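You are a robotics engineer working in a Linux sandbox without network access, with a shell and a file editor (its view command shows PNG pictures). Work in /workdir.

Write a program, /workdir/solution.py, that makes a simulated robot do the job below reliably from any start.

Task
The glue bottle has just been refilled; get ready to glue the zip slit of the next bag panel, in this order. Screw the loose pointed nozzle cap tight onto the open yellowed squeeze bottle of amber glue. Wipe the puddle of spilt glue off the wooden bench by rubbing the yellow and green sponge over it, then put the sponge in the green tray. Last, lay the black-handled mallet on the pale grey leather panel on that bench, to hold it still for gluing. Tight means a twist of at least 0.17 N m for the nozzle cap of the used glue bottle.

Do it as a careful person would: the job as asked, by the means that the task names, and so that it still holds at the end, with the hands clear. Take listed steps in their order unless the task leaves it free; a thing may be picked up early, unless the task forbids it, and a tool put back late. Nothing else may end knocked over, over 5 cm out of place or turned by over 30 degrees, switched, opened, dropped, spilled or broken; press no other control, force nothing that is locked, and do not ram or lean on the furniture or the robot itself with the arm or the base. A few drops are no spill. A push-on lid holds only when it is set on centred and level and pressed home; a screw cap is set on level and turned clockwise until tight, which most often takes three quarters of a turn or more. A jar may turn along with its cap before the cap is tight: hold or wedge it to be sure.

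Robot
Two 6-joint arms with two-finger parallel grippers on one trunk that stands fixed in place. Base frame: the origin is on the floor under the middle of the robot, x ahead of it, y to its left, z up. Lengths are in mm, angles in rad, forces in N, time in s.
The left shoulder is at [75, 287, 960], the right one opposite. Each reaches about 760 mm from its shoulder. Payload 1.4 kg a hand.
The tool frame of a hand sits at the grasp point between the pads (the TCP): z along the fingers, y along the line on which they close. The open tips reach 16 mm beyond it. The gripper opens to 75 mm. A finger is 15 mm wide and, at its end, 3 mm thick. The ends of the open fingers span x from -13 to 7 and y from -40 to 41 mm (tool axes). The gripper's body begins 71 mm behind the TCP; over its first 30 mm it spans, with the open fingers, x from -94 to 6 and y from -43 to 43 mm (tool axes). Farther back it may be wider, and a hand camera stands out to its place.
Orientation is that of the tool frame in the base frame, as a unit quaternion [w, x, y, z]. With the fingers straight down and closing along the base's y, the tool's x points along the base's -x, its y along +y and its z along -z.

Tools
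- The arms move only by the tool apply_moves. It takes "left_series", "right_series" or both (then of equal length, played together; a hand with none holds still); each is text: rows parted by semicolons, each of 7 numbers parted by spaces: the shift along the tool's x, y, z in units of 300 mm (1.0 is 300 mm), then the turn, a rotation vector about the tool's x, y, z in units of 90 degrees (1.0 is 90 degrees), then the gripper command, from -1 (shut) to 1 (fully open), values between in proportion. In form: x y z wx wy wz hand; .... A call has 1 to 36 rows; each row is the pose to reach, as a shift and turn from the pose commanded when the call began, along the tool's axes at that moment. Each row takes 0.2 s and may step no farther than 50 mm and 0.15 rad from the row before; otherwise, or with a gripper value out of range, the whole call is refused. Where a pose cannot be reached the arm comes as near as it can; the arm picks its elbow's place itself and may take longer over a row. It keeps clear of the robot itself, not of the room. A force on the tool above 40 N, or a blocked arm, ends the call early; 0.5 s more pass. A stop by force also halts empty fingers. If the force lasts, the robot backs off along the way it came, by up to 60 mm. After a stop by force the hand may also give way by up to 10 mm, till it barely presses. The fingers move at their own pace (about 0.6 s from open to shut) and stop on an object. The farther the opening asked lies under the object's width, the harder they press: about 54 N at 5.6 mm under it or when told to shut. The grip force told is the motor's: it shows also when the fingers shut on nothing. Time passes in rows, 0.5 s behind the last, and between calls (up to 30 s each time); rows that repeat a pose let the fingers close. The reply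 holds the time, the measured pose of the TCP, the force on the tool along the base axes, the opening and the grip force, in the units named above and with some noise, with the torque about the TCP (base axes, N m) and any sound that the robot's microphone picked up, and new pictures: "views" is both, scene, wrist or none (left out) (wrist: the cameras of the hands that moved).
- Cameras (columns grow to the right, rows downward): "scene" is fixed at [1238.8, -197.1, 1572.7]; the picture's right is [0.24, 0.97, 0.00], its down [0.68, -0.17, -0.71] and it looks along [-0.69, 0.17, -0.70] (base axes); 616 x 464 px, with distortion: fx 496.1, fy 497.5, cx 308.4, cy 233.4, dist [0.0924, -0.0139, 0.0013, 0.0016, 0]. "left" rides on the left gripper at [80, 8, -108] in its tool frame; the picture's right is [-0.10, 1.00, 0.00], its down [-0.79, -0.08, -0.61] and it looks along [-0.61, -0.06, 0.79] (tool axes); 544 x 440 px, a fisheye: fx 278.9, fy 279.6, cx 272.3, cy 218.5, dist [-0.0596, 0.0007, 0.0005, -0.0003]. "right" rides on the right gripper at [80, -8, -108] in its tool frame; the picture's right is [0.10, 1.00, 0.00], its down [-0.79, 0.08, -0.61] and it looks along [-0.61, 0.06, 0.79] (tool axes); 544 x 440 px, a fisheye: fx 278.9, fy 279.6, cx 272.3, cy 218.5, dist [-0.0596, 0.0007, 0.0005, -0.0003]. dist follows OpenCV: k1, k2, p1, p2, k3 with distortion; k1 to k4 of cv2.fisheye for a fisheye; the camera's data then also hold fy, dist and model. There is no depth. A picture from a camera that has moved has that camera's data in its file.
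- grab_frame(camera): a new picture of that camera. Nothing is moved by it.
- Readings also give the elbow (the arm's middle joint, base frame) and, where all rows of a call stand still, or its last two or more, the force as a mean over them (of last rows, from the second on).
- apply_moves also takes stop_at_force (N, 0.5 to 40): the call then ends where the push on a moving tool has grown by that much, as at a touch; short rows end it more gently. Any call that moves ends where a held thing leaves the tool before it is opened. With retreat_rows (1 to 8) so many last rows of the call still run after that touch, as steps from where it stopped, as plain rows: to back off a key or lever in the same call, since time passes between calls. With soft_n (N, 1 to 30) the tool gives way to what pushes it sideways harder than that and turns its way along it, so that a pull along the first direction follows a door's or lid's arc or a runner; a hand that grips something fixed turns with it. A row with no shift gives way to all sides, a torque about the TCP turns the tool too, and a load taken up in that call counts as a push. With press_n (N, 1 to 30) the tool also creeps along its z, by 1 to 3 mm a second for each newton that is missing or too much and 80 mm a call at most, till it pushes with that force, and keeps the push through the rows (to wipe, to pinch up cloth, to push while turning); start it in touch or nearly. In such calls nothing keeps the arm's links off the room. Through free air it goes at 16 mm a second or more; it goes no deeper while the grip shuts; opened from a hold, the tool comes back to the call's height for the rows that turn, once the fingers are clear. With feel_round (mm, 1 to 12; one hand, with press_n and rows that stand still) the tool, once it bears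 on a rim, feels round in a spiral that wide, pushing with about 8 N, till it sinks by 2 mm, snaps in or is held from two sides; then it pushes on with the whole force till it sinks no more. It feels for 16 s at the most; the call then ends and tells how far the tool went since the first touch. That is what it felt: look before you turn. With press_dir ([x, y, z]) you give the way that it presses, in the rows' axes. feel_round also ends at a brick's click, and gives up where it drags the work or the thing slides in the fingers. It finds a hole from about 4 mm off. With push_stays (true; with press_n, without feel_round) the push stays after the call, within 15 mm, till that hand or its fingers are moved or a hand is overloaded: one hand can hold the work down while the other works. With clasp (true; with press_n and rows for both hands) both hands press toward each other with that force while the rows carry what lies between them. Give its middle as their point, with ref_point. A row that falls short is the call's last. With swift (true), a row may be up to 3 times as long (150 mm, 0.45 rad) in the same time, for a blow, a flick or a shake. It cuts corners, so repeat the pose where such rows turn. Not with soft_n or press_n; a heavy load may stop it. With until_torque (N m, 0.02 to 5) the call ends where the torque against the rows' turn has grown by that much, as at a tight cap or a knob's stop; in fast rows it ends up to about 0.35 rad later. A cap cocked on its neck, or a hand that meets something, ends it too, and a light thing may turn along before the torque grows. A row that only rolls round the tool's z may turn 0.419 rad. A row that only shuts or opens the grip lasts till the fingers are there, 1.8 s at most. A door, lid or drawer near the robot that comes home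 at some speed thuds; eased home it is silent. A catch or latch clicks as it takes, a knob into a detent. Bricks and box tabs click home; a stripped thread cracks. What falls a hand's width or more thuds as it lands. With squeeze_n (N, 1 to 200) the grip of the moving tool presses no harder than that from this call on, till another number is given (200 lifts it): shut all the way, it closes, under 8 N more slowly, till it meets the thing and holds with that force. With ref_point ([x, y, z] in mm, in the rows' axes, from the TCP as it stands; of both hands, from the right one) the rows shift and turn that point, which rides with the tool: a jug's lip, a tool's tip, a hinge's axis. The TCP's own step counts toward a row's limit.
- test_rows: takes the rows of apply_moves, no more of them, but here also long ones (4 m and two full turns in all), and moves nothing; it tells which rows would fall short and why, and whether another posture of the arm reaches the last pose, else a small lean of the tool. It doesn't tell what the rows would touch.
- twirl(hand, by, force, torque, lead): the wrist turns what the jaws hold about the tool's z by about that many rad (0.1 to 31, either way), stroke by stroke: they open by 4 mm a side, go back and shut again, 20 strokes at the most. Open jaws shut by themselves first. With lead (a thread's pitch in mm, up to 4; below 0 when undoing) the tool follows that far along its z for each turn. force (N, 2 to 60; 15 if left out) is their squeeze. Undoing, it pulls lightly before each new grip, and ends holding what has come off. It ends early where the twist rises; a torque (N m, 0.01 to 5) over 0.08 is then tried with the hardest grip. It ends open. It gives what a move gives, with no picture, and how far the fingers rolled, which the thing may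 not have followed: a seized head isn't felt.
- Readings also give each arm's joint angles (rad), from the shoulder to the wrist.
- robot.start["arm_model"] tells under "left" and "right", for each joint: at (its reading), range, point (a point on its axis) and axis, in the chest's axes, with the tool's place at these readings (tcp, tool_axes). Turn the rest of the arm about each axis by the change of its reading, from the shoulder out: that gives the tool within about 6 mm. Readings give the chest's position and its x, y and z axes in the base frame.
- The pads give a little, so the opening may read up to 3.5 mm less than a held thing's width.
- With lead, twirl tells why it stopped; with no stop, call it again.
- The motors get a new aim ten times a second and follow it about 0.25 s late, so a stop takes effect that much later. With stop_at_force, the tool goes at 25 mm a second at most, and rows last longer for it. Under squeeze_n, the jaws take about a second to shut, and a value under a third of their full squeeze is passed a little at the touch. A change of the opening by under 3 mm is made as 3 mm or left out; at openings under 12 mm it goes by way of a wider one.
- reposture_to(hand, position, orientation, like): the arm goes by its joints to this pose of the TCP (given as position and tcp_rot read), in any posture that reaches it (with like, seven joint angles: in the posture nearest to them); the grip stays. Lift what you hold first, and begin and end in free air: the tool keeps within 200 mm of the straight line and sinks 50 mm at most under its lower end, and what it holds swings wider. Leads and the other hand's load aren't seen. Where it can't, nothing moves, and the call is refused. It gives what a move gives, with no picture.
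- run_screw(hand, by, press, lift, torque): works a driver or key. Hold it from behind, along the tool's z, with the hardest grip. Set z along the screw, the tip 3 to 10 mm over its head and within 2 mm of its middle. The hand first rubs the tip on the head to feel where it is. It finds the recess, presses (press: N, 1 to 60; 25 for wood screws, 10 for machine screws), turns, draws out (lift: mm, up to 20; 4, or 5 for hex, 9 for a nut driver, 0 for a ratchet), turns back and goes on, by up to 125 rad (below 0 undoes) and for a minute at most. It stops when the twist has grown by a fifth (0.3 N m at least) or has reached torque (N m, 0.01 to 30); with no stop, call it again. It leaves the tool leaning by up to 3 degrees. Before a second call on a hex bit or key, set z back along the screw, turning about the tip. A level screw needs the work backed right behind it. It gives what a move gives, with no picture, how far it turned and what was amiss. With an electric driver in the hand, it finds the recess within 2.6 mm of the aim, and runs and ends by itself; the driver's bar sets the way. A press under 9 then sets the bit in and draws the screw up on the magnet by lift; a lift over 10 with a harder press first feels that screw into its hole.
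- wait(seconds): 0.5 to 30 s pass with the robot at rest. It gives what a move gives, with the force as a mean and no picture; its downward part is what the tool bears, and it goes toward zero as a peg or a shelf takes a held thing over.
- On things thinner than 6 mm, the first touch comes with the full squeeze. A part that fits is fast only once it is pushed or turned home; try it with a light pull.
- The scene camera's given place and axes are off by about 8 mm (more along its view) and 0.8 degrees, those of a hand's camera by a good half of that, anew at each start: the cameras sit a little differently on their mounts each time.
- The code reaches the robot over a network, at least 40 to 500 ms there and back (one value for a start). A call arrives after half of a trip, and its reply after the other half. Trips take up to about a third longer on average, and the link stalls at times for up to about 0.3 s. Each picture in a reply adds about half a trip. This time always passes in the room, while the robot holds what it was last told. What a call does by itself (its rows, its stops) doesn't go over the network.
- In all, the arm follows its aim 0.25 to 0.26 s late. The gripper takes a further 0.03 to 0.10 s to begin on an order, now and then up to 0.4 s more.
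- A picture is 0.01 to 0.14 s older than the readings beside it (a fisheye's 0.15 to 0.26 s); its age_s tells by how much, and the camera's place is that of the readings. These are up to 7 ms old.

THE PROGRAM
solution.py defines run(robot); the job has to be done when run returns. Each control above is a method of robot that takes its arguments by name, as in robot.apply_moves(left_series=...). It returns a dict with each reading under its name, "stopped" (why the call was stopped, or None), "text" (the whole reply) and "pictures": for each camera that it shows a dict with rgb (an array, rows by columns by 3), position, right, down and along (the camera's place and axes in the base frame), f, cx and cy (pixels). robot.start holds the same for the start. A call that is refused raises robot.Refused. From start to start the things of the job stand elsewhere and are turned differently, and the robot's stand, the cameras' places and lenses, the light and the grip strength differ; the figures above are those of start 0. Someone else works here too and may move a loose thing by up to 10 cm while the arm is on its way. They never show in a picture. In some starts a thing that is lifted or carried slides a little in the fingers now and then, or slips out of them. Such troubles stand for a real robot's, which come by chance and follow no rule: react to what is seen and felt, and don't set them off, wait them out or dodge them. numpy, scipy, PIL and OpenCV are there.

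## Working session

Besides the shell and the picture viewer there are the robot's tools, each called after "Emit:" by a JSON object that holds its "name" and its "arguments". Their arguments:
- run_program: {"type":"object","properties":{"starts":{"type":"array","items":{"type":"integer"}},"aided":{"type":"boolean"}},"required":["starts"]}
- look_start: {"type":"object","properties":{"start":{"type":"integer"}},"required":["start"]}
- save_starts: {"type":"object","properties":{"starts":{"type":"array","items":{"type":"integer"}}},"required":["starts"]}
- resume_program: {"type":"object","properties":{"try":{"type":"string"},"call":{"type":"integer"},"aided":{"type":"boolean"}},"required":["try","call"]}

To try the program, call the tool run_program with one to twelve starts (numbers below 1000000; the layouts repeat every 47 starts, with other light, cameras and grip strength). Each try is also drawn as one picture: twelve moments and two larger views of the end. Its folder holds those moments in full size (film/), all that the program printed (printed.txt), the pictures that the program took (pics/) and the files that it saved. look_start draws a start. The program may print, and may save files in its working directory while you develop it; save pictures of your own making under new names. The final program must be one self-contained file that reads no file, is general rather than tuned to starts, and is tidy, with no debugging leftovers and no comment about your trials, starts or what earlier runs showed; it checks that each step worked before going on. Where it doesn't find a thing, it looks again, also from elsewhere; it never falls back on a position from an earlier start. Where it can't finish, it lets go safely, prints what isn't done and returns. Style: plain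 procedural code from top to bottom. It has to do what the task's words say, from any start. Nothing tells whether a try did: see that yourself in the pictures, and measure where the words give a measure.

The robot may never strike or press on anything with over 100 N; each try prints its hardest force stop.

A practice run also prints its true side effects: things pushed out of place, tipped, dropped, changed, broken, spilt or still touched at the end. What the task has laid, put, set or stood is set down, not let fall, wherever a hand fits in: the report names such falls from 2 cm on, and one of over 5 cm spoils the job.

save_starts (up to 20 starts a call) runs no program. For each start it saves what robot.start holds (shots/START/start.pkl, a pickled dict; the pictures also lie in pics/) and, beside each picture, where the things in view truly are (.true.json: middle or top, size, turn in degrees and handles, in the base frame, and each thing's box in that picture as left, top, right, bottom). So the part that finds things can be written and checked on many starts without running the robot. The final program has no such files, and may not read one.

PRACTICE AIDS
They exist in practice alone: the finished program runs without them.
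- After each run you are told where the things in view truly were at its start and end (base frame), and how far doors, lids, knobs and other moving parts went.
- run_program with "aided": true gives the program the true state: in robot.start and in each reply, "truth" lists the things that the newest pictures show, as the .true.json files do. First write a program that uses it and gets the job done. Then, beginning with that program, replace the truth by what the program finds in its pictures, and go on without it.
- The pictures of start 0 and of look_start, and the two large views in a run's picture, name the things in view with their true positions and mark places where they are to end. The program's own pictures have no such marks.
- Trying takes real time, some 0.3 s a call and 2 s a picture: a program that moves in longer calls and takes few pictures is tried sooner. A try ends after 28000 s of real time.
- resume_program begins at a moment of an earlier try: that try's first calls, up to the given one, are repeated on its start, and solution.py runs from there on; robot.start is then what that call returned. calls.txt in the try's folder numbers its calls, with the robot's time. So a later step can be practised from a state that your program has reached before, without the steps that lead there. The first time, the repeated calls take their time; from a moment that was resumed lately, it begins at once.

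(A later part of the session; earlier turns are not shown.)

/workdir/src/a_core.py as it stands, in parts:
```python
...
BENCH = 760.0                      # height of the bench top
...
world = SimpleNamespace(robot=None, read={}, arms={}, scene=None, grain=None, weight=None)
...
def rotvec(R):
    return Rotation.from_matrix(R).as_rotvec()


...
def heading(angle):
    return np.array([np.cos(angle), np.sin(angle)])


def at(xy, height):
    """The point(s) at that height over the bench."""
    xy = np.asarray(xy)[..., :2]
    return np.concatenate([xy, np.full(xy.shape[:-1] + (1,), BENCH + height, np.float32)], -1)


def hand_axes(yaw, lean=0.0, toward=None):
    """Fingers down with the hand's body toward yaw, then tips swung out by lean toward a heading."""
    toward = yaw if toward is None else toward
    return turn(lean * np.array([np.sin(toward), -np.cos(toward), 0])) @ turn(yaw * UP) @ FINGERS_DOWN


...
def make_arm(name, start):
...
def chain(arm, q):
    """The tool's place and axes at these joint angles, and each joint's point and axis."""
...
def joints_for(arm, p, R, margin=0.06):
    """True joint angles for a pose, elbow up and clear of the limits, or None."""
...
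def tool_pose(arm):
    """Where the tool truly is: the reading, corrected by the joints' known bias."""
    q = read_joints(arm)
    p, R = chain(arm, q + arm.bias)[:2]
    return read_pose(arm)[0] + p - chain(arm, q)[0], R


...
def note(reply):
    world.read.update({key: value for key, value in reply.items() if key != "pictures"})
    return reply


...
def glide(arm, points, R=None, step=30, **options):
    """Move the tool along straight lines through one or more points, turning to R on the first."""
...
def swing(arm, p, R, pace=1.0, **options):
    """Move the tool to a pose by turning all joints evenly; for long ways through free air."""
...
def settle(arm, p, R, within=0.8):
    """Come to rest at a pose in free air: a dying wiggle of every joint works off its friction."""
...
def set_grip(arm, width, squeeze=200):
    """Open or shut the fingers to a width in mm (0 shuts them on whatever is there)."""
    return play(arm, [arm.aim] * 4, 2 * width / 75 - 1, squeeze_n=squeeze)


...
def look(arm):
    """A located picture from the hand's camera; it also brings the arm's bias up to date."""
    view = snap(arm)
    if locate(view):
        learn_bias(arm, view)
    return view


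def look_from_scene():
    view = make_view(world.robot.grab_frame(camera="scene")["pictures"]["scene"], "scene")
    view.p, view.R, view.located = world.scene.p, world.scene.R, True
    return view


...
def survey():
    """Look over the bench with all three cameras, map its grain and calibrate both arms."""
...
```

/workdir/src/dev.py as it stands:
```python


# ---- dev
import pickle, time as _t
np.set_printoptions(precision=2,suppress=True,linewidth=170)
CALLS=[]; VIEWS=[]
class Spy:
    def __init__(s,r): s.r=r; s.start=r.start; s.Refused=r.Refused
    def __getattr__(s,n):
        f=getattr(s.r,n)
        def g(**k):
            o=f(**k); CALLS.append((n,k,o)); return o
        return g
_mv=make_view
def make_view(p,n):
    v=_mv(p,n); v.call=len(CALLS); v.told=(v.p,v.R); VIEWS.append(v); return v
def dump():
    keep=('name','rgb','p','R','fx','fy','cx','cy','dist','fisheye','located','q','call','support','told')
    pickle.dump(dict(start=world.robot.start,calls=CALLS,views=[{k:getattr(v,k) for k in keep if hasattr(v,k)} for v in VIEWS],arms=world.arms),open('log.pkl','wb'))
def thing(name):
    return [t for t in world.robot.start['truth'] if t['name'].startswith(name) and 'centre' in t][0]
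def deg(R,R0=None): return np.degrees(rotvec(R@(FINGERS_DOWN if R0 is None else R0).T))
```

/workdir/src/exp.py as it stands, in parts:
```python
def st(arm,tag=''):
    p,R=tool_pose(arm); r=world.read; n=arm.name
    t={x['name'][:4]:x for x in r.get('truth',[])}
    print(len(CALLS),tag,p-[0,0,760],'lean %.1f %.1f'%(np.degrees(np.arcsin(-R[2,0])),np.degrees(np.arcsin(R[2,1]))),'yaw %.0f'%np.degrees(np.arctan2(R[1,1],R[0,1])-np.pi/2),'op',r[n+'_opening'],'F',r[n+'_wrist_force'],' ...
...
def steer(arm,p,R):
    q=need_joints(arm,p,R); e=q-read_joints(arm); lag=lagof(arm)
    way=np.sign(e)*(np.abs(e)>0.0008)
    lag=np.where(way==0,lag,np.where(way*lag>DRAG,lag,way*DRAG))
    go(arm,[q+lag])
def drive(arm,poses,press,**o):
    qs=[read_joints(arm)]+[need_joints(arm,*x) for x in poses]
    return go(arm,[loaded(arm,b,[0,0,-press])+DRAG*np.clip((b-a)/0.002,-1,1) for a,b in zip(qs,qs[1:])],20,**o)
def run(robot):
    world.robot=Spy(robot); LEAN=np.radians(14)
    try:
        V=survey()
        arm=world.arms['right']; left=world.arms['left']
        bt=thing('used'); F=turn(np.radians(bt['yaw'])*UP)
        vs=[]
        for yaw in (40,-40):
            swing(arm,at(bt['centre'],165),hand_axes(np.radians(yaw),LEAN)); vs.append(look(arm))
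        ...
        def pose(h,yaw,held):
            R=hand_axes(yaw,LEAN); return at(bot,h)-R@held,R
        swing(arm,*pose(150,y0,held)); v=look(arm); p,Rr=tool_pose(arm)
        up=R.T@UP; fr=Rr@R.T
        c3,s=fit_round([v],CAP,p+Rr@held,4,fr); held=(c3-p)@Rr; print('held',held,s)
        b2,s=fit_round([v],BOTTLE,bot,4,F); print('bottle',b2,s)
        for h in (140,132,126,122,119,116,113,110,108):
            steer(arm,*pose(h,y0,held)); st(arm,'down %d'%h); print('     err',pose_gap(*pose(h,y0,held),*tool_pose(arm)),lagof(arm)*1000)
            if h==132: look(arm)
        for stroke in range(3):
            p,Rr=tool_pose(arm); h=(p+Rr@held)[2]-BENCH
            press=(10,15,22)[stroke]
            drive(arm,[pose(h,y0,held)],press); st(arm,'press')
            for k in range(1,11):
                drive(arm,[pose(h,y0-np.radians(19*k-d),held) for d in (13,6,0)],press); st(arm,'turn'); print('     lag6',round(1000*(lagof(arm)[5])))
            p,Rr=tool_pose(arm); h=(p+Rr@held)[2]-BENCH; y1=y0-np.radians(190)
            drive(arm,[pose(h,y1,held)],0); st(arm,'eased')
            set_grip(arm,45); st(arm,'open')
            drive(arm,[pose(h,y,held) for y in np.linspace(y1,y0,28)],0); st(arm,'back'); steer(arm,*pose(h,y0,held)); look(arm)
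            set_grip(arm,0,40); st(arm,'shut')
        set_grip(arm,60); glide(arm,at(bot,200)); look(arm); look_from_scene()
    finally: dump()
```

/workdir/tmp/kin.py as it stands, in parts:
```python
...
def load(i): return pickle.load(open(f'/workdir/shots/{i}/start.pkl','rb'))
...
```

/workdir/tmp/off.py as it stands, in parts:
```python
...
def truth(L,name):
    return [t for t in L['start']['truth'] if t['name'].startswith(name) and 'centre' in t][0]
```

```bash
cd /workdir; cat runs/011_start3/printed.txt | cut -c1-200 | sed -e ':a;N;$!ba;s/\n     lag6/ lag6/g' | sed 's/ None / /; s/, /,/g'
```

```text
bottle [ 406. -235.  760.] 0.6844487
cap [ 444.12 -358.5   760.  ] 0.7489153
21 down [ 437.27 -356.73   51.91] lean 13.8 0.0 yaw -20 op 47.9 F [-1.5,-0.7,1.9] T [0.05,0.0,0.03] (403,-237,819,91,0) (440,-360,793,-90,0)
     err [ 1.84  0.05  2.07 -0.32 -0.78  0.31] [ 3.9  16.32 -3.95  1.31  3.04  3.11]
22 down [ 437.49 -355.93   36.11] lean 13.6 0.1 yaw -20 op 47.9 F [-0.2,-0.7,1.7] T [0.03,0.04,-0.03] (403,-237,819,91,0) (440,-360,793,-90,0)
     err [ 1.63 -0.75  2.87 -0.8  -1.1  -0.39] [ 1.8  12.53  0.43 -0.71  6.08  2.22]
23 down [ 437.07 -356.76   27.12] lean 13.8 0.0 yaw -20 op 47.9 F [0.8,0.3,1.4] T [0.05,0.03,-0.01] (403,-237,819,91,0) (440,-360,793,-90,0)
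     err [ 2.05  0.08  1.86 -0.29 -0.58  0.31] [-0.11 13.49 -2.84  0.79  7.12 -2.9 ]
24 down [ 440.12 -356.63   20.76] lean 14.1 -0.0 yaw -20 op 47.9 F [-1.4,-0.6,1.2] T [0.03,-0.03,0.0] (403,-237,819,91,0) (440,-360,793,-90,0)
     err [-1.01 -0.04  2.22  0.17  0.17  0.2 ] [ 1.89  7.01 -5.53  2.92  6.16 -3.79]
25 down [ 438.94 -356.14   18.85] lean 14.0 -0.1 yaw -20 op 47.9 F [0.5,0.2,1.3] T [0.05,0.02,-0.02] (403,-237,819,91,0) (440,-360,793,-90,0)
     err [ 0.18 -0.54  0.13  0.25 -0.27 -0.78] [-0.22  9.76  5.41 -5.27 -2.96 -1.69]
26 down [ 439.04 -356.96   18.54] lean 13.9 0.0 yaw -20 op 47.9 F [0.2,-0.2,3.0] T [0.07,-0.04,0.05] (403,-237,819,91,0) (440,-360,793,-90,0)
     err [ 0.08  0.28  0.44 -0.23 -0.18  0.31] [-0.11 10.52  2.83 -4.53 -1.92  3.1 ]
27 shut [ 439.33 -356.54   18.65] lean 14.0 0.1 yaw -20 op 30.5 F [-0.5,-1.1,1.8] T [0.05,0.02,0.03] (403,-237,819,91,0) (440,-360,794,-90,0)
cap [ 444.62 -358.88  760.  ] 0.6420877 [-1.6   0.21 19.67]
29 lifted [ 441.98 -357.85  163.05] lean 13.0 -0.1 yaw -20 op 30.5 F [0.1,-0.2,-2.2] T [0.01,-0.03,-0.05] (403,-237,819,91,0) (445,-361,937,-90,1)
held [-1.63  0.33 19.68] 0.562742
bottle [ 405.12 -235.    760.  ] 0.72021854
32 down 140 [ 407.31 -241.1   157.49] lean 14.2 0.1 yaw -254 op 30.5 F [5.5,0.3,1.2] T [-0.03,0.08,-0.01] (403,-237,819,91,0) (403,-237,931,36,0)
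     err [ 0.72  0.08  1.22 -0.54 -0.68  0.08] [  3.96 -10.88   2.04  -2.66  -2.56  -5.77]
33 down 132 [ 408.07 -240.17  151.61] lean 14.1 -0.2 yaw -254 op 30.5 F [0.7,-1.0,0.9] T [0.0,0.01,-0.01] (403,-237,819,91,0) (403,-236,926,36,0)
     err [-0.05 -0.85 -0.9  -0.56  0.69  0.24] [ 1.93 12.2   5.39 -1.9   4.15 -0.26]
35 down 126 [ 407.62 -241.11  143.16] lean 14.1 0.3 yaw -254 op 30.5 F [-0.2,0.9,1.9] T [0.05,0.06,-0.01] (403,-237,819,91,0) (402,-236,916,36,0)
     err [ 0.4   0.09  1.55 -0.17 -1.04  0.24] [-1.87  8.78  2.8  -2.12  5.83 -4.02]
36 down 122 [ 407.45 -241.91  140.55] lean 14.1 0.2 yaw -254 op 30.5 F [-0.4,1.1,1.2] T [0.0,0.04,-0.02] (403,-237,819,91,0) (402,-236,914,36,0)
     err [ 0.57  0.89  0.15 -0.23 -0.75  0.25] [ 0.25  8.97  7.2  -9.12  7.52 -3.04]
37 down 119 [ 407.83 -240.68  135.63] lean 14.0 0.1 yaw -254 op 30.5 F [1.7,-1.4,0.9] T [0.03,0.07,0.01] (403,-237,819,91,0) (403,-236,909,36,0)
     err [ 0.19 -0.35  2.07  0.13 -0.48 -0.56] [ 0.13  6.04  0.78 -2.46  7.21  3.98]
38 down 116 [ 407.85 -242.    134.53] lean 14.0 0.1 yaw -255 op 30.5 F [0.5,1.3,1.7] T [0.01,0.06,0.04] (403,-237,819,91,0) (403,-236,908,36,0)
     err [ 0.17  0.98  0.17  0.11 -0.27  1.02] [ 0.13  6.05  4.81 -3.55  6.9   0.96]
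39 down 113 [ 407.6  -240.77  131.42] lean 13.9 0.0 yaw -254 op 30.5 F [0.7,-1.5,1.7] T [0.05,0.06,0.01] (403,-237,819,91,0) (402,-237,905,36,0)
     err [ 0.42 -0.25  0.28  0.47 -0.01  0.21] [ 0.13 12.09 -0.09 -0.74  4.58 -6.02]
40 down 110 [ 408.21 -241.28  130.34] lean 14.0 -0.2 yaw -255 op 30.5 F [-0.7,0.4,3.5] T [0.05,0.09,0.04] (403,-237,819,91,0) (403,-236,904,36,0)
     err [-0.19  0.25 -1.63 -0.06  0.71  0.62] [-1.88 17.39  6.87 -5.9  -2.32 -9.03]
41 down 108 [ 408.41 -241.47  130.13] lean 14.0 -0.1 yaw -254 op 30.5 F [-2.9,0.0,3.2] T [-0.01,0.09,-0.02] (403,-237,819,91,0) (403,-236,904,36,0)
     err [-0.39  0.45 -3.42 -0.01  0.31 -0.16] [ -1.75  22.9   13.97 -17.24  -2.64  -8.05]
42 press [ 407.82 -241.37  129.5 ] lean 14.0 0.2 yaw -254 op 30.5 F [-0.1,-0.9,11.1] T [0.1,0.05,-0.03] (403,-237,819,91,0) (403,-236,904,36,0)
43 turn [ 406.1  -241.76  129.46] lean 14.0 0.0 yaw 87 op 30.5 F [2.5,-1.0,11.3] T [0.05,0.13,0.11] (403,-237,819,91,0) (403,-237,904,17,0) lag6 5
44 turn [ 403.93 -240.94  129.4 ] lean 14.1 0.0 yaw 68 op 30.5 F [2.4,0.9,11.1] T [0.02,0.12,0.02] (403,-237,819,91,0) (402,-237,903,-2,1) lag6 6
45 turn [ 402.09 -240.44  129.13] lean 14.2 0.1 yaw 49 op 30.5 F [4.0,0.9,11.6] T [-0.03,0.12,0.04] (403,-237,819,90,1) (402,-237,903,-21,1) lag6 9
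46 turn [ 400.81 -238.42  128.96] lean 14.1 0.0 yaw 30 op 30.5 F [2.2,-0.1,10.8] T [0.01,0.16,0.06] (403,-237,819,90,0) (402,-237,903,-40,1) lag6 5
47 turn [ 400.46 -236.47  128.68] lean 14.3 0.1 yaw 11 op 30.5 F [0.4,-0.2,10.8] T [0.02,0.12,0.11] (403,-237,819,90,0) (402,-237,903,-59,1) lag6 12
48 turn [ 400.75 -234.56  128.47] lean 14.1 0.0 yaw -8 op 30.5 F [-1.6,-1.0,10.7] T [0.04,0.1,0.05] (403,-237,819,90,0) (403,-237,902,-78,0) lag6 9
49 turn [ 401.16 -232.69  128.05] lean 14.1 0.0 yaw -27 op 30.5 F [-0.9,-1.3,9.9] T [-0.06,0.08,0.07] (403,-237,819,90,0) (403,-237,902,-97,0) lag6 7
50 turn [ 402.35 -231.48  127.82] lean 14.2 -0.0 yaw -46 op 30.5 F [-1.7,-1.8,9.8] T [0.01,0.09,0.06] (403,-237,819,89,0) (403,-237,902,-116,0) lag6 10
51 turn [ 404.02 -230.36  127.78] lean 14.2 -0.2 yaw -65 op 30.5 F [-0.9,-2.3,10.8] T [0.0,0.03,0.07] (403,-237,819,89,0) (403,-237,902,-135,0) lag6 7
52 turn [ 405.37 -229.79  127.03] lean 14.3 -0.4 yaw -84 op 30.5 F [-2.2,-1.0,9.6] T [-0.04,0.02,0.03] (403,-237,819,89,0) (403,-237,902,-154,0) lag6 11
53 eased [ 405.66 -229.78  128.64] lean 14.3 0.2 yaw -84 op 30.5 F [5.3,0.7,1.8] T [-0.02,0.09,0.03] (403,-237,819,89,0) (402,-237,902,-154,0)
54 open [ 405.86 -230.39  128.44] lean 14.3 0.1 yaw -84 op 44.5 F [0.1,0.5,0.1] T [-0.01,0.02,0.0] (403,-237,819,89,0) (403,-237,902,-154,0)
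55 back [ 406.97 -240.76  125.98] lean 14.0 0.3 yaw -255 op 44.5 F [-1.0,0.7,0.1] T [-0.02,0.01,-0.05] (403,-237,819,89,0) (403,-237,902,-154,0)
58 shut [ 407.99 -239.37  126.89] lean 14.0 -0.1 yaw -254 op 30.2 F [-0.7,0.2,-0.6] T [-0.01,-0.01,-0.01] (403,-237,819,89,0) (404,-237,902,-154,0)
59 press [ 407.32 -240.39  124.96] lean 14.1 0.2 yaw -254 op 30.2 F [-1.6,0.5,17.6] T [0.05,-0.22,0.07] (403,-237,819,89,0) (404,-237,902,-154,0)
60 turn [ 405.29 -240.16  124.94] lean 14.1 -0.2 yaw 87 op 30.2 F [1.5,0.0,16.8] T [-0.03,0.09,0.08] (403,-237,819,89,0) (403,-238,901,-173,0) lag6 5
61 turn [ 403.8  -239.92  125.07] lean 14.2 -0.1 yaw 68 op 30.2 F [3.7,1.2,16.4] T [-0.1,0.15,0.04] (403,-237,819,89,0) (403,-238,901,168,1) lag6 7
62 turn [ 402.56 -238.92  124.71] lean 14.3 -0.2 yaw 49 op 30.2 F [3.1,0.5,17.4] T [-0.08,0.15,0.04] (403,-237,819,88,1) (402,-238,901,149,1) lag6 7
63 turn [ 401.49 -237.51  124.44] lean 14.5 -0.1 yaw 30 op 30.2 F [0.9,-0.7,14.9] T [-0.05,0.17,0.07] (403,-237,819,88,1) (402,-238,901,130,1) lag6 9
64 turn [ 401.53 -235.95  124.25] lean 14.6 -0.0 yaw 11 op 30.2 F [0.2,-0.9,14.9] T [-0.05,0.13,0.07] (403,-237,819,88,0) (403,-238,901,111,0) lag6 12
65 turn [ 401.74 -234.34  123.64] lean 14.2 -0.3 yaw -8 op 30.2 F [-3.5,-1.8,16.3] T [-0.09,-0.03,0.07] (403,-237,819,88,0) (403,-237,900,92,0) lag6 10
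66 turn [ 402.07 -233.18  123.73] lean 14.4 -0.1 yaw -27 op 30.2 F [-1.9,0.0,15.9] T [-0.06,0.09,0.09] (403,-237,819,88,0) (403,-238,900,73,0) lag6 13
67 turn [ 402.97 -231.98  123.5 ] lean 14.3 -0.3 yaw -46 op 30.2 F [0.2,-0.7,15.9] T [-0.09,0.02,0.07] (403,-237,819,88,0) (403,-237,900,54,0) lag6 14
68 turn [ 403.98 -231.37  123.04] lean 14.3 -0.6 yaw -65 op 30.2 F [0.9,-0.7,16.0] T [-0.07,0.05,0.07] (403,-237,819,88,0) (403,-237,900,35,0) lag6 9
69 turn [ 404.64 -231.11  123.2 ] lean 14.5 -0.4 yaw -84 op 30.2 F [-1.2,-0.5,15.2] T [-0.02,0.09,0.07] (403,-237,819,87,0) (402,-237,900,16,0) lag6 11
70 eased [ 405.02 -230.4   124.81] lean 14.6 -0.1 yaw -84 op 30.2 F [2.2,-0.5,1.7] T [-0.01,0.04,0.07] (403,-237,819,87,0) (402,-237,900,15,1)
71 open [ 404.64 -229.6   123.31] lean 13.9 0.1 yaw -84 op 45.4 F [3.7,0.2,0.8] T [-0.07,0.02,-0.02] (403,-237,819,87,0) (403,-237,900,15,0)
72 back [ 407.27 -241.3   122.25] lean 13.9 0.2 yaw -255 op 45.4 F [1.9,0.9,-0.6] T [0.0,0.02,-0.09] (403,-237,819,87,0) (403,-237,900,15,0)
75 shut [ 408.09 -240.52  123.  ] lean 13.9 0.1 yaw -254 op 30.5 F [-1.8,-0.6,-0.6] T [-0.01,-0.05,0.0] (403,-237,819,87,0) (403,-237,900,15,0)
76 press [ 405.25 -241.95  119.35] lean 14.1 0.5 yaw -254 op 30.5 F [0.9,0.3,22.5] T [0.06,-0.01,0.06] (403,-238,819,87,0) (403,-238,899,15,0)
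77 turn [ 403.33 -242.29  118.79] lean 14.0 0.5 yaw 87 op 30.5 F [2.5,1.1,22.9] T [-0.09,0.08,0.07] (403,-238,819,87,0) (403,-238,899,-3,0) lag6 13
78 turn [ 402.43 -240.93  119.35] lean 13.8 0.4 yaw 68 op 30.5 F [-0.4,0.2,21.7] T [0.04,0.09,0.12] (403,-238,819,87,0) (403,-238,899,-23,0) lag6 5
79 turn [ 400.7  -239.8   119.11] lean 14.1 0.2 yaw 49 op 30.5 F [1.5,0.0,22.9] T [-0.01,0.1,0.1] (403,-238,819,87,0) (403,-238,899,-41,0) lag6 12
80 turn [ 399.44 -238.68  118.43] lean 14.1 0.2 yaw 30 op 30.5 F [2.1,0.4,22.4] T [0.0,0.06,0.08] (403,-237,819,87,0) (403,-237,899,-61,0) lag6 7
81 turn [ 400.5  -236.6   119.47] lean 14.2 0.0 yaw 11 op 30.5 F [-0.4,0.0,22.2] T [-0.04,-0.02,0.06] (403,-237,819,87,0) (403,-238,898,-80,0) lag6 10
82 turn [ 400.72 -234.07  118.66] lean 14.0 -0.4 yaw -8 op 30.5 F [-2.0,-1.2,23.9] T [0.06,-0.24,0.04] (403,-237,819,87,0) (403,-237,898,-99,0) lag6 5
83 turn [ 401.57 -233.01  118.95] lean 14.2 -0.5 yaw -27 op 30.5 F [-2.6,-1.4,22.9] T [0.06,-0.16,0.01] (403,-237,819,86,0) (403,-237,898,-118,0) lag6 6
84 turn [ 402.21 -231.64  118.61] lean 14.1 -0.6 yaw -45 op 30.5 F [-1.0,-0.6,22.1] T [0.02,-0.23,0.16] (403,-237,819,84,0) (403,-237,898,-136,0) lag6 24
85 turn [ 402.83 -230.88  118.06] lean 14.2 -0.7 yaw -64 op 30.5 F [-1.4,-1.1,22.3] T [-0.09,-0.16,0.22] (403,-237,819,66,0) (403,-237,898,-154,0) lag6 27
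86 turn [ 402.58 -229.62  117.39] lean 14.5 -1.1 yaw -83 op 30.5 F [0.3,-0.3,23.0] T [-0.03,-0.24,0.13] (402,-236,819,46,0) (402,-236,898,-174,0) lag6 17
87 eased [ 404.74 -229.    121.33] lean 14.4 0.1 yaw -84 op 30.5 F [5.2,1.2,3.1] T [-0.04,0.11,0.11] (402,-236,819,46,0) (401,-236,898,-175,0)
88 open [ 403.67 -228.9   118.72] lean 14.0 -0.1 yaw -84 op 44.5 F [2.6,0.7,1.1] T [-0.08,0.08,0.01] (402,-236,819,46,0) (402,-236,898,-175,0)
89 back [ 406.97 -240.71  116.58] lean 13.9 0.0 yaw -254 op 44.5 F [-4.2,-1.6,-0.4] T [0.0,-0.02,-0.04] (402,-236,819,46,0) (402,-236,898,-175,0)
92 shut [ 408.46 -241.53  119.12] lean 14.3 0.2 yaw -254 op 30.5 F [-0.9,-0.1,1.5] T [-0.06,0.01,-0.02] (404,-235,819,45,0) (403,-235,898,-176,0)
```

```bash
cd /workdir; python3 - <<'E'
s=open('src/exp.py').read()
a=s.index("        for stroke in range(3):"); b=s.index("        set_grip(arm,60)")
s=s[:a]+'''        for stroke,press in enumerate((10,10,10,8,18,28,35,0)):
            p,Rr=tool_pose(arm); h=(p+Rr@held)[2]-BENCH
            drive(arm,[pose(h,y0,held)],press); st(arm,'press')
            if stroke<2: drive(arm,[pose(h,y0-np.radians(d),held) for d in np.linspace(6,190,30)],press); st(arm,'turn')
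            else:
              TT=[]
              for k in range(1,11):
                drive(arm,[pose(h,y0-np.radians(19*k-d),held) for d in (13,6,0)],press); note(world.robot.wait(seconds=1)); st(arm,'turn'); TT.append(world.read['right_torque'][2])
              print('== press',press,np.mean(TT),np.array(TT))
            p,Rr=tool_pose(arm); h=(p+Rr@held)[2]-BENCH; y1=y0-np.radians(190)
            drive(arm,[pose(h,y1,held)],0); st(arm,'eased')
            set_grip(arm,45); h=111-2.1*min(stroke+1,2.8)
            drive(arm,[pose(h,y,held) for y in np.linspace(y1,y0,28)],0); steer(arm,*pose(h,y0,held))
            if stroke<6: set_grip(arm,0,60)
'''+s[b:]
open('src/exp.py','w').write(s)
E
cat src/a_core.py src/b_see.py src/dev.py src/exp.py > solution.py
```

```text
(no output)
```

Emit:
{"name": "run_program", "arguments": {"starts": [3], "aided": true}}

```text
start 3: the program ran to its end; ended at 385 s after 213 calls; force stops 0; side effects: sponge was laid on the spill, not wiped over it; picture: runs/012_start3/film.png
truly, at the start (base frame, mm): used glue bottle middle [403.0, -237.0, 819.0], turned 91.0 degrees; sponge middle [451.0, 107.0, 776.0]; tray for finished tags top [515.0, 328.0, 763.0], turned 165.0 degrees; two-faced mallet middle [691.0, -289.0, 772.0], turned 128.0 degrees; top panel of the left pile middle [650.0, -36.0, 763.0], its own corners [[611.0, 78.0, 764.0], [549.0, -103.0, 762.0], [674.0, -146.0, 763.0], [736.0, 36.0, 762.0]], 100% lying open; nozzle cap of the used glue bottle middle [440.0, -360.0, 793.0], turned -90.0 degrees; tray for finished tags middle [515.0, 328.0, 772.0], turned 165.0 degrees
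truly, at the end (base frame, mm): used glue bottle middle [399.0, -229.0, 819.0], turned 9.0 degrees; sponge middle [451.0, 107.0, 776.0]; tray for finished tags top [515.0, 328.0, 763.0], turned 165.0 degrees; two-faced mallet middle [691.0, -289.0, 772.0], turned 128.0 degrees; top panel of the left pile middle [650.0, -36.0, 763.0], its own corners [[611.0, 78.0, 764.0], [549.0, -103.0, 762.0], [674.0, -146.0, 763.0], [736.0, 36.0, 762.0]], 100% lying open; nozzle cap of the used glue bottle middle [399.0, -229.0, 898.0], turned 145.0 degrees; tray for finished tags middle [515.0, 328.0, 772.0], turned 165.0 degrees; pencil middle [730.0, 360.0, 764.0], turned -80.0 degrees
 -64 op 30.0 F [-2.2, -0.2, 34.9] T [-0.04, -0.35, 0.12] None (396, -232, 819, 31, 0) (396, -232, 898, 167, 0)
180 turn [ 397.66 -228.85  113.36] lean 13.7 -2.6 yaw -83 op 30.0 F [-2.5, -0.8, 33.9] T [0.03, -0.58, 0.13] None (397, -230, 819, 12, 0) (397, -230, 898, 148, 0)
== press 35 0.182 [0.23 0.22 0.2  0.23 0.19 0.18 0.2  0.12 0.12 0.13]
181 eased [ 401.66 -227.43  121.64] lean 13.4 -0.6 yaw -84 op 30.0 F [3.5, 1.6, 6.1] T [-0.1, 0.13, 0.04] None (397, -230, 819, 11, 0) (397, -230, 898, 148, 0)
185 press [ 408.64 -239.56  121.23] lean 14.0 -0.1 yaw -254 op 45.1 F [-3.9, -0.5, 0.3] T [0.02, -0.03, 0.01] None (397, -230, 819, 11, 0) (397, -230, 898, 148, 0)
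187 turn [ 406.35 -240.16  120.66] lean 14.0 0.2 yaw 87 op 45.1 F [4.1, 0.1, 0.3] T [-0.01, 0.01, 0.04] None (397, -230, 819, 11, 0) (397, -230, 898, 148, 0)
189 turn [ 403.86 -239.23  120.5 ] lean 14.1 0.2 yaw 68 op 45.1 F [4.0, 0.6, -0.3] T [0.06, 0.06, 0.02] None (397, -230, 819, 11, 0) (397, -230, 898, 148, 0)
191 turn [ 401.53 -238.56  120.63] lean 14.1 0.5 yaw 49 op 45.1 F [2.8, -0.1, 0.1] T [0.05, 0.01, 0.02] None (397, -230, 819, 11, 0) (397, -230, 898, 148, 0)
193 turn [ 399.14 -237.46  120.84] lean 13.5 0.5 yaw 30 op 45.1 F [4.1, 0.2, -0.5] T [0.01, 0.08, 0.04] None (398, -229, 819, 9, 0) (399, -230, 898, 146, 0)
195 turn [ 400.08 -235.    120.56] lean 13.6 0.5 yaw 11 op 45.1 F [2.0, 0.7, 0.8] T [0.02, 0.06, 0.07] None (399, -229, 819, 9, 0) (399, -230, 898, 145, 0)
197 turn [ 399.85 -233.89  121.88] lean 13.7 0.3 yaw -8 op 45.1 F [-2.6, -0.3, -0.2] T [0.08, 0.0, 0.03] None (399, -229, 819, 8, 0) (399, -229, 898, 145, 0)
199 turn [ 401.06 -232.21  121.36] lean 13.6 -0.0 yaw -27 op 45.1 F [-1.5, -1.7, 0.0] T [0.04, -0.03, 0.08] None (399, -229, 819, 8, 0) (399, -229, 898, 145, 0)
201 turn [ 401.65 -231.4   121.14] lean 13.9 -0.1 yaw -46 op 45.1 F [-3.9, -2.0, -1.0] T [0.05, -0.03, 0.03] None (399, -229, 819, 8, 0) (399, -229, 898, 145, 0)
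203 turn [ 403.12 -230.08  121.5 ] lean 13.9 -0.2 yaw -65 op 45.1 F [-3.4, -0.8, 1.3] T [0.04, -0.01, 0.01] None (399, -229, 819, 8, 0) (399, -229, 898, 145, 0)
205 turn [ 404.46 -229.31  121.45] lean 13.8 -0.3 yaw -84 op 45.1 F [-2.9, -0.7, -0.1] T [0.02, 0.0, 0.02] None (399, -229, 819, 8, 0) (399, -229, 898, 145, 0)
== press 0 0.036000000000000004 [0.04 0.02 0.02 0.04 0.07 0.03 0.08 0.03 0.01 0.02]
206 eased [ 404.97 -229.3   121.35] lean 14.0 -0.2 yaw -84 op 45.1 F [1.5, -0.4, 0.6] T [0.0, 0.02, 0.03] None (399, -229, 819, 8, 0) (399, -229, 898, 145, 0)
```

```bash
cd /workdir; cat runs/012_start3/printed.txt | cut -c1-200 | sed 's/ None / /; s/, /,/g' | tail -n +36 | awk '/==/||/press/||NR%2==0'
```

```text
     err [-0.12  0.11 -3.33  0.16 -0.57  0.25] [ -2.39  12.43  23.98 -31.02   3.73  -4.95]
42 press [ 406.94 -240.    129.55] lean 14.1 0.2 yaw -254 op 30.5 F [1.6,0.2,11.5] T [0.02,-0.05,-0.02] (403,-238,819,91,0) (403,-238,904,35,0)
43 turn [ 404.68 -230.84  127.18] lean 14.0 -0.5 yaw -84 op 30.5 F [-2.2,-0.2,10.8] T [0.02,0.08,0.07] (402,-238,819,89,0) (402,-237,902,-154,0)
49 press [ 407.28 -240.18  126.13] lean 14.0 0.2 yaw -254 op 30.2 F [-2.6,-0.6,9.1] T [0.05,-0.25,0.04] (403,-237,819,89,1) (404,-237,902,-155,1)
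51 eased [ 404.7  -230.42  125.57] lean 14.0 -0.3 yaw -84 op 30.2 F [4.5,0.6,0.4] T [-0.02,0.05,-0.08] (402,-237,819,87,1) (401,-236,900,15,1)
56 press [ 407.15 -240.58  122.4 ] lean 13.9 0.3 yaw -254 op 30.2 F [-1.4,0.2,11.2] T [-0.05,0.06,0.06] (403,-238,819,87,0) (402,-238,899,15,0)
58 turn [ 405.33 -240.36  122.58] lean 14.0 0.0 yaw 87 op 30.2 F [2.8,0.0,10.4] T [-0.03,0.15,0.09] (402,-238,819,87,0) (401,-238,899,-4,1)
62 turn [ 402.3  -239.05  122.07] lean 14.2 -0.0 yaw 49 op 30.5 F [2.8,-0.3,10.1] T [0.0,0.17,0.07] (402,-238,819,86,1) (401,-238,899,-42,1)
66 turn [ 401.49 -236.5   121.79] lean 13.9 0.1 yaw 11 op 30.5 F [0.5,-0.2,10.6] T [0.02,0.15,0.06] (402,-238,819,86,0) (401,-238,899,-80,1)
70 turn [ 401.97 -233.21  120.97] lean 13.9 -0.1 yaw -27 op 30.2 F [0.5,-1.2,10.7] T [0.1,0.1,0.09] (402,-238,819,86,0) (402,-237,898,-118,0)
74 turn [ 402.82 -228.98  120.79] lean 13.6 -0.4 yaw -65 op 30.2 F [-2.8,-1.4,8.4] T [0.02,-0.21,0.09] (400,-234,819,56,0) (401,-234,898,-156,0)
== press 10 0.076 [0.09 0.08 0.07 0.06 0.06 0.08 0.09 0.06 0.09 0.08]
82 press [ 408.34 -240.19  122.74] lean 14.1 -0.2 yaw -254 op 30.2 F [1.3,1.4,8.4] T [0.07,-0.19,0.04] (402,-233,819,38,0) (403,-233,898,-175,0)
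86 turn [ 407.34 -240.72  122.76] lean 13.9 -0.6 yaw 68 op 30.2 F [3.1,0.2,8.4] T [-0.02,-0.03,0.09] (407,-235,819,0,0) (407,-235,898,147,0)
90 turn [ 401.95 -240.86  122.79] lean 13.5 -0.5 yaw 30 op 30.2 F [1.5,-0.5,8.3] T [-0.04,0.0,0.06] (405,-240,819,-38,0) (405,-240,898,109,0)
94 turn [ 398.07 -238.02  122.58] lean 13.2 -0.9 yaw -8 op 30.2 F [-3.2,-1.4,8.2] T [0.0,-0.09,0.06] (402,-242,819,-76,0) (402,-242,898,71,0)
98 turn [ 397.55 -233.55  122.54] lean 13.6 -1.0 yaw -46 op 30.2 F [-2.9,-1.4,8.7] T [-0.01,0.06,0.07] (399,-242,819,-114,0) (399,-242,898,33,0)
102 turn [ 400.64 -229.66  122.54] lean 13.6 -1.3 yaw -83 op 30.2 F [-3.1,-0.9,9.8] T [0.01,0.02,0.07] (397,-239,819,-151,0) (397,-239,898,-5,0)
== press 8 0.07000000000000002 [0.04 0.09 0.1  0.06 0.06 0.06 0.09 0.07 0.06 0.07]
103 eased [ 401.04 -229.55  123.34] lean 13.6 -1.1 yaw -84 op 30.2 F [-2.0,0.1,1.5] T [0.02,0.05,0.07] (397,-240,819,-152,0) (397,-239,898,-5,0)
108 press [ 406.66 -240.99  121.22] lean 14.1 -0.1 yaw -254 op 30.2 F [-0.6,1.0,18.7] T [0.02,-0.03,-0.01] (403,-238,819,-151,0) (403,-238,898,-4,0)
110 turn [ 405.45 -241.06  121.27] lean 14.0 -0.0 yaw 87 op 30.2 F [1.7,0.3,18.9] T [0.05,0.09,0.14] (402,-239,819,-165,0) (402,-239,898,-23,0)
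114 turn [ 400.75 -240.96  121.45] lean 13.7 -0.0 yaw 49 op 30.2 F [2.0,-0.6,19.2] T [0.06,0.08,0.12] (400,-240,819,157,0) (400,-240,898,-61,0)
118 turn [ 398.11 -238.62  121.27] lean 13.3 -0.3 yaw 11 op 30.2 F [-2.3,-1.2,18.7] T [0.06,-0.07,0.1] (399,-240,819,119,0) (398,-240,898,-99,0)
122 turn [ 400.   -233.93  121.36] lean 13.7 -0.6 yaw -26 op 30.2 F [-0.4,-1.9,20.1] T [0.04,0.0,0.15] (400,-238,819,82,0) (400,-238,898,-136,0)
126 turn [ 401.73 -230.21  121.29] lean 13.7 -0.8 yaw -64 op 30.2 F [0.9,-0.3,20.0] T [0.0,-0.1,0.1] (400,-235,819,44,0) (400,-235,898,-174,0)
== press 18 0.123 [0.14 0.14 0.12 0.11 0.1  0.13 0.15 0.12 0.1  0.12]
134 press [ 402.55 -241.1   115.58] lean 14.2 1.5 yaw -254 op 30.5 F [-2.4,-0.6,27.2] T [0.17,-0.58,0.06] (400,-234,819,25,0) (401,-234,898,166,1)
138 turn [ 402.95 -241.21  115.55] lean 13.4 0.3 yaw 69 op 30.5 F [2.2,-0.5,26.0] T [0.02,0.02,0.16] (406,-235,819,-11,0) (406,-235,898,129,0)
142 turn [ 399.07 -241.03  115.5 ] lean 12.8 -0.2 yaw 31 op 30.5 F [1.1,-1.4,27.0] T [0.19,-0.13,0.16] (406,-239,819,-46,0) (406,-239,898,91,0)
146 turn [ 397.59 -237.69  115.31] lean 12.7 -1.3 yaw -7 op 30.5 F [-2.1,-1.3,28.4] T [0.03,-0.33,0.16] (405,-241,819,-84,0) (405,-240,898,53,0)
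150 turn [ 397.26 -234.73  115.28] lean 13.7 -2.0 yaw -45 op 30.5 F [-1.2,-1.7,28.4] T [0.05,-0.19,0.15] (402,-242,819,-122,0) (402,-242,898,15,0)
154 turn [ 397.66 -232.57  115.27] lean 14.6 -2.6 yaw -83 op 30.5 F [-1.3,-0.9,27.6] T [-0.05,-0.27,0.09] (398,-241,819,-159,0) (398,-241,898,-23,0)
== press 28 0.14400000000000002 [0.18 0.16 0.16 0.16 0.11 0.16 0.16 0.15 0.11 0.09]
155 eased [ 400.58 -231.95  122.95] lean 14.4 -0.5 yaw -84 op 30.5 F [-1.3,-0.5,2.9] T [-0.11,0.14,0.02] (397,-241,819,-160,0) (397,-241,898,-23,1)
160 press [ 400.67 -241.8   113.66] lean 14.0 1.6 yaw -254 op 30.0 F [-1.7,-0.4,33.3] T [0.35,-0.57,0.12] (400,-241,819,-160,0) (400,-241,898,-23,1)
162 turn [ 401.75 -239.94  113.71] lean 13.8 1.5 yaw 88 op 30.0 F [1.5,0.4,34.8] T [-0.03,-0.27,0.23] (402,-237,819,-178,0) (402,-238,898,-41,0)
166 turn [ 397.86 -241.43  113.62] lean 12.5 0.7 yaw 50 op 30.0 F [3.1,-0.3,35.0] T [0.19,-0.06,0.2] (399,-241,819,144,0) (399,-241,898,-79,0)
170 turn [ 393.53 -240.22  113.76] lean 12.0 -0.4 yaw 12 op 30.0 F [-0.3,-0.2,36.1] T [0.11,-0.15,0.19] (395,-241,819,106,0) (395,-241,898,-117,0)
174 turn [ 393.92 -234.75  113.46] lean 12.2 -1.4 yaw -26 op 30.0 F [-1.4,-1.0,35.9] T [0.08,-0.32,0.2] (395,-236,819,69,0) (395,-236,898,-155,0)
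178 turn [ 395.75 -230.14  113.5 ] lean 12.9 -2.2 yaw -64 op 30.0 F [-2.2,-0.2,34.9] T [-0.04,-0.35,0.12] (396,-232,819,31,0) (396,-232,898,167,0)
== press 35 0.182 [0.23 0.22 0.2  0.23 0.19 0.18 0.2  0.12 0.12 0.13]
185 press [ 408.64 -239.56  121.23] lean 14.0 -0.1 yaw -254 op 45.1 F [-3.9,-0.5,0.3] T [0.02,-0.03,0.01] (397,-230,819,11,0) (397,-230,898,148,0)
189 turn [ 403.86 -239.23  120.5 ] lean 14.1 0.2 yaw 68 op 45.1 F [4.0,0.6,-0.3] T [0.06,0.06,0.02] (397,-230,819,11,0) (397,-230,898,148,0)
193 turn [ 399.14 -237.46  120.84] lean 13.5 0.5 yaw 30 op 45.1 F [4.1,0.2,-0.5] T [0.01,0.08,0.04] (398,-229,819,9,0) (399,-230,898,146,0)
197 turn [ 399.85 -233.89  121.88] lean 13.7 0.3 yaw -8 op 45.1 F [-2.6,-0.3,-0.2] T [0.08,0.0,0.03] (399,-229,819,8,0) (399,-229,898,145,0)
201 turn [ 401.65 -231.4   121.14] lean 13.9 -0.1 yaw -46 op 45.1 F [-3.9,-2.0,-1.0] T [0.05,-0.03,0.03] (399,-229,819,8,0) (399,-229,898,145,0)
205 turn [ 404.46 -229.31  121.45] lean 13.8 -0.3 yaw -84 op 45.1 F [-2.9,-0.7,-0.1] T [0.02,0.0,0.02] (399,-229,819,8,0) (399,-229,898,145,0)
== press 0 0.036000000000000004 [0.04 0.02 0.02 0.04 0.07 0.03 0.08 0.03 0.01 0.02]
206 eased [ 404.97 -229.3   121.35] lean 14.0 -0.2 yaw -84 op 45.1 F [1.5,-0.4,0.6] T [0.0,0.02,0.03] (399,-229,819,8,0) (399,-229,898,145,0)
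```

```bash
cd /workdir; cat > tmp/t14.py <<'E'
exec(open('/workdir/tmp/off.py').read())
sys.path.insert(0,'/workdir/tmp'); import kin
def tr(i,n):
    for c in ('scene','left','right'):
        for t in kin.truth(i,c):
            if t['name'].startswith(n) and 'centre' in t: return t
for i in range(47):
    s=kin.load(i); note(s); L=make_arm('left',s); R=make_arm('right',s)
    b=np.array(tr(i,'used')['centre'][:2]); sp=np.array(tr(i,'sponge')['centre'][:2])
    bl=np.degrees(np.arctan2(*(b-L.points[0,:2])[::-1])); br=np.degrees(np.arctan2(*(b-R.points[0,:2])[::-1]))
    out=[]
    for top,lean,h in ((0,80,85),(1,68,78)):
        ok=[]
        for hd in range(-180,60,10):
            a=np.radians(hd); Rm=hand_axes(a+np.pi*top,np.radians(lean),a)
            if joints_for(L,at(b-12*heading(a),h),Rm) is not None: ok.append(hd)
        out.append((ok[0],ok[-1],len(ok)) if ok else None)
    print(i,b,tr(i,'used')['yaw'],'dl %.0f bl %.0f dr %.0f br %.0f'%(np.linalg.norm(b-L.points[0,:2]),bl,np.linalg.norm(b-R.points[0,:2]),br),out,'sponge',sp-b)
print(L.limits)
E
python3 tmp/t14.py
```

```text
0 [ 550. -141.] 105.0 dl 659 bl -42 dr 515 br 18 [(-100, 10, 12), None] sponge [-90. 258.]
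1 [ 383. -194.] 145.0 dl 590 bl -57 dr 340 br 18 [(-120, 10, 14), (-120, 10, 2)] sponge [ 54. 339.]
2 [ 542. -230.] 33.0 dl 716 bl -48 dr 487 br 8 [(-90, -10, 9), None] sponge [ -7. 433.]
3 [ 403. -237.] 91.0 dl 637 bl -57 dr 349 br 10 [(-120, 0, 13), None] sponge [ 48. 344.]
4 [ 439. -208.] -43.0 dl 634 bl -53 dr 390 br 14 [(-110, 10, 13), None] sponge [165. 353.]
5 [ 454. -116.] -24.0 dl 573 bl -47 dr 435 br 25 [(-110, 20, 14), (-110, 20, 2)] sponge [-38. 261.]
6 [ 482. -109.] 61.0 dl 588 bl -44 dr 463 br 24 [(-110, 20, 14), (-110, 20, 2)] sponge [-14. 252.]
7 [ 378. -188.] 117.0 dl 582 bl -57 dr 337 br 19 [(-120, 10, 14), (-120, 10, 2)] sponge [ 91. 394.]
8 [ 398. -229.] 179.0 dl 628 bl -57 dr 345 br 12 [(-120, 0, 13), None] sponge [-10. 321.]
9 [ 475. -159.] -161.0 dl 619 bl -48 dr 438 br 19 [(-110, 10, 13), None] sponge [-80. 303.]
10 [ 549. -225.] -128.0 dl 717 bl -47 dr 495 br 9 [(-90, -10, 9), None] sponge [-72. 439.]
11 [ 456. -107.] 125.0 dl 568 bl -46 dr 440 br 26 [(-110, 20, 14), (-110, 20, 2)] sponge [ 23. 257.]
12 [ 404. -259.] -19.0 dl 656 bl -58 dr 346 br 7 [(-110, 0, 12), None] sponge [ 88. 323.]
13 [ 389. -231.] 10.0 dl 625 bl -58 dr 336 br 12 [(-120, 0, 13), None] sponge [ 90. 455.]
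14 [456. -46.] 175.0 dl 526 bl -41 dr 471 br 33 [(-110, 30, 15), (-110, 30, 3)] sponge [-38. 242.]
15 [ 396. -253.] 55.0 dl 647 bl -59 dr 339 br 8 [(-120, 0, 13), None] sponge [ 10. 360.]
16 [ 473. -219.] -108.0 dl 663 bl -51 dr 421 br 11 [(-110, 0, 12), None] sponge [-63. 312.]
17 [ 431. -133.] -123.0 dl 570 bl -49 dr 407 br 24 [(-120, 20, 15), (20, 20, 1)] sponge [-15. 380.]
18 [ 405. -124.] 126.0 dl 546 bl -51 dr 387 br 27 [(-120, 20, 15), (-120, 20, 2)] sponge [ -5. 253.]
19 [ 470. -226.] 92.0 dl 667 bl -52 dr 417 br 10 [(-110, 0, 12), None] sponge [-67. 299.]
20 [ 508. -322.] -116.0 dl 766 bl -54 dr 449 br -3 [(-70, -40, 4), None] sponge [-83. 404.]
21 [ 447. -188.] 108.0 dl 623 bl -52 dr 403 br 16 [(-110, 10, 13), None] sponge [ -4. 365.]
22 [ 506. -132.] 3.0 dl 621 bl -44 dr 477 br 21 [(-110, 20, 14), None] sponge [-102.  249.]
23 [ 487. -142.] 19.0 dl 614 bl -46 dr 456 br 20 [(-110, 20, 14), (-110, -110, 1)] sponge [-66. 435.]
24 [ 346. -158.] 153.0 dl 540 bl -58 dr 319 br 26 [(-130, 10, 15), (-130, 10, 3)] sponge [ 13. 350.]
25 [ 450. -206.] -178.0 dl 639 bl -52 dr 401 br 14 [(-110, 10, 13), None] sponge [-33. 384.]
26 [ 447. -160.] -156.0 dl 601 bl -50 dr 412 br 20 [(-110, 10, 13), None] sponge [-29. 364.]
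27 [ 577. -216.] 18.0 dl 730 bl -45 dr 524 br 9 [(-80, -10, 8), None] sponge [-63. 421.]
28 [ 537. -178.] -113.0 dl 675 bl -45 dr 493 br 14 [(-100, 10, 12), None] sponge [-95. 262.]
29 [ 516. -208.] 128.0 dl 683 bl -48 dr 465 br 11 [(-100, 0, 11), None] sponge [-51. 381.]
30 [ 478. -188.] 44.0 dl 643 bl -49 dr 433 br 15 [(-110, 10, 13), None] sponge [-41. 359.]
31 [ 445. -218.] -140.0 dl 645 bl -53 dr 394 br 12 [(-110, 10, 13), None] sponge [ 43. 381.]
32 [ 503. -184.] -44.0 dl 656 bl -48 dr 458 br 15 [(-100, 10, 12), None] sponge [-35. 358.]
33 [395. -95.] 97.0 dl 518 bl -50 dr 393 br 31 [(-120, 20, 15), (-120, 20, 3)] sponge [ 95. 269.]
34 [ 508. -232.] -155.0 dl 696 bl -50 dr 453 br 9 [(-100, 0, 11), None] sponge [-39. 387.]
35 [ 368. -116.] 71.0 dl 518 bl -53 dr 359 br 31 [(-120, 20, 15), (-130, 20, 4)] sponge [141. 308.]
36 [352. -87.] -24.0 dl 485 bl -53 dr 361 br 36 [(-120, 20, 15), (-130, 20, 4)] sponge [-17. 306.]
37 [ 489. -105.] -179.0 dl 590 bl -43 dr 471 br 24 [(-110, 20, 14), (-110, 20, 2)] sponge [-68. 250.]
38 [ 434. -238.] -147.0 dl 655 bl -55 dr 379 br 9 [(-110, 0, 12), None] sponge [ 40. 373.]
39 [ 346. -126.] -153.0 dl 513 bl -56 dr 335 br 31 [(-130, 10, 15), (-130, 20, 4)] sponge [ 78. 239.]
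40 [ 501. -171.] 24.0 dl 645 bl -47 dr 460 br 16 [(-110, 10, 13), None] sponge [-15. 282.]
41 [ 428. -223.] -77.0 dl 640 bl -55 dr 376 br 12 [(-110, 0, 12), None] sponge [-56. 383.]
42 [ 385. -204.] -103.0 dl 600 bl -57 dr 339 br 16 [(-120, 10, 14), (-120, -120, 1)] sponge [-41. 337.]
43 [ 437. -136.] -141.0 dl 576 bl -49 dr 411 br 24 [(-120, 20, 15), (20, 20, 1)] sponge [ 23. 310.]
44 [ 327. -112.] -10.0 dl 491 bl -57 dr 327 br 35 [(-130, 10, 15), (-130, 20, 4)] sponge [ 34. 331.]
45 [ 398. -135.] -99.0 dl 551 bl -52 dr 376 br 26 [(-120, 20, 15), (-120, 20, 3)] sponge [-56. 262.]
46 [ 527. -173.] -117.0 dl 665 bl -45 dr 484 br 15 [(-100, 10, 12), None] sponge [-57. 240.]
[[-2.58  3.02]
 [-1.54  2.06]
 [ 0.03  3.05]
 [-1.54  1.54]
 [ 0.03  3.11]
 [-2.06  2.06]]
```

```bash
cd /workdir; python3 - <<'E'
s=open('src/exp.py').read()
a=s.index("def run(robot):")
open('src/exp_head.py','w').write(s[:a])
open('src/exp_cap.py','w').write(s[a:])
open('src/exp.py','w').write('''
def rows_for(arm,poses):
    p0,R0=arm.aim
    return "; ".join(" ".join(f"{v:.5f}" for v in np.r_[R0.T @ (p - p0) / 300, rotvec(R0.T @ R) / (np.pi / 2), arm.grip]) for p,R in poses)
def run(robot):
    world.robot=Spy(robot); LEAN=np.radians(14)
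    try:
        V=survey()
        arm=world.arms['right']; left=world.arms['left']
        for L in (70,80,90):
            R=hand_axes(np.radians(-15),np.radians(L)); xy=[680,-480]
            swing(arm,at(xy,150),R); v=look(arm); print('located',v.located)
            for h in range({70:80,80:100,90:118}[L],30,-4):
                steer(arm,at(xy,h),R)
                if tool_pose(arm)[0][2]-760-h>7: break
            st(arm,'touch %d'%h); look_from_scene()
            glide(arm,at(xy,150),R)
        swing(arm,at([400,-400],235),hand_axes(0))
        a=np.radians(-50); b=np.array([400,-60.])
        for L,h in ((80,85),(90,80)):
            swing(left,at(b-14*heading(a),h+100),hand_axes(a,np.radians(L))); settle(left,at(b-14*heading(a),h+100),hand_axes(a,np.radians(L))); set_grip(left,56); st(left,'left')
            for lean in (0,14):
              for yaw in (-70,-50,-30,0,40,90,130):
                R=hand_axes(np.radians(yaw),np.radians(lean))
                arm.grip=2*30/75-1
                P=[]
                for hh in range(200,95,-5):
                    q=joints_for(arm,at(b,hh+100),R,0.02)
                    if q is not None: P.append(chain(arm,q-arm.bias)[:2])
                if not P: continue
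                o=world.robot.test_rows(right_series=rows_for(arm,P)); print(L,lean,yaw,len(P),o['text'][:500])
    finally: dump()
''')
E
cat src/a_core.py src/b_see.py src/dev.py src/exp_head.py src/exp.py > solution.py
```

```text
(no output)
```

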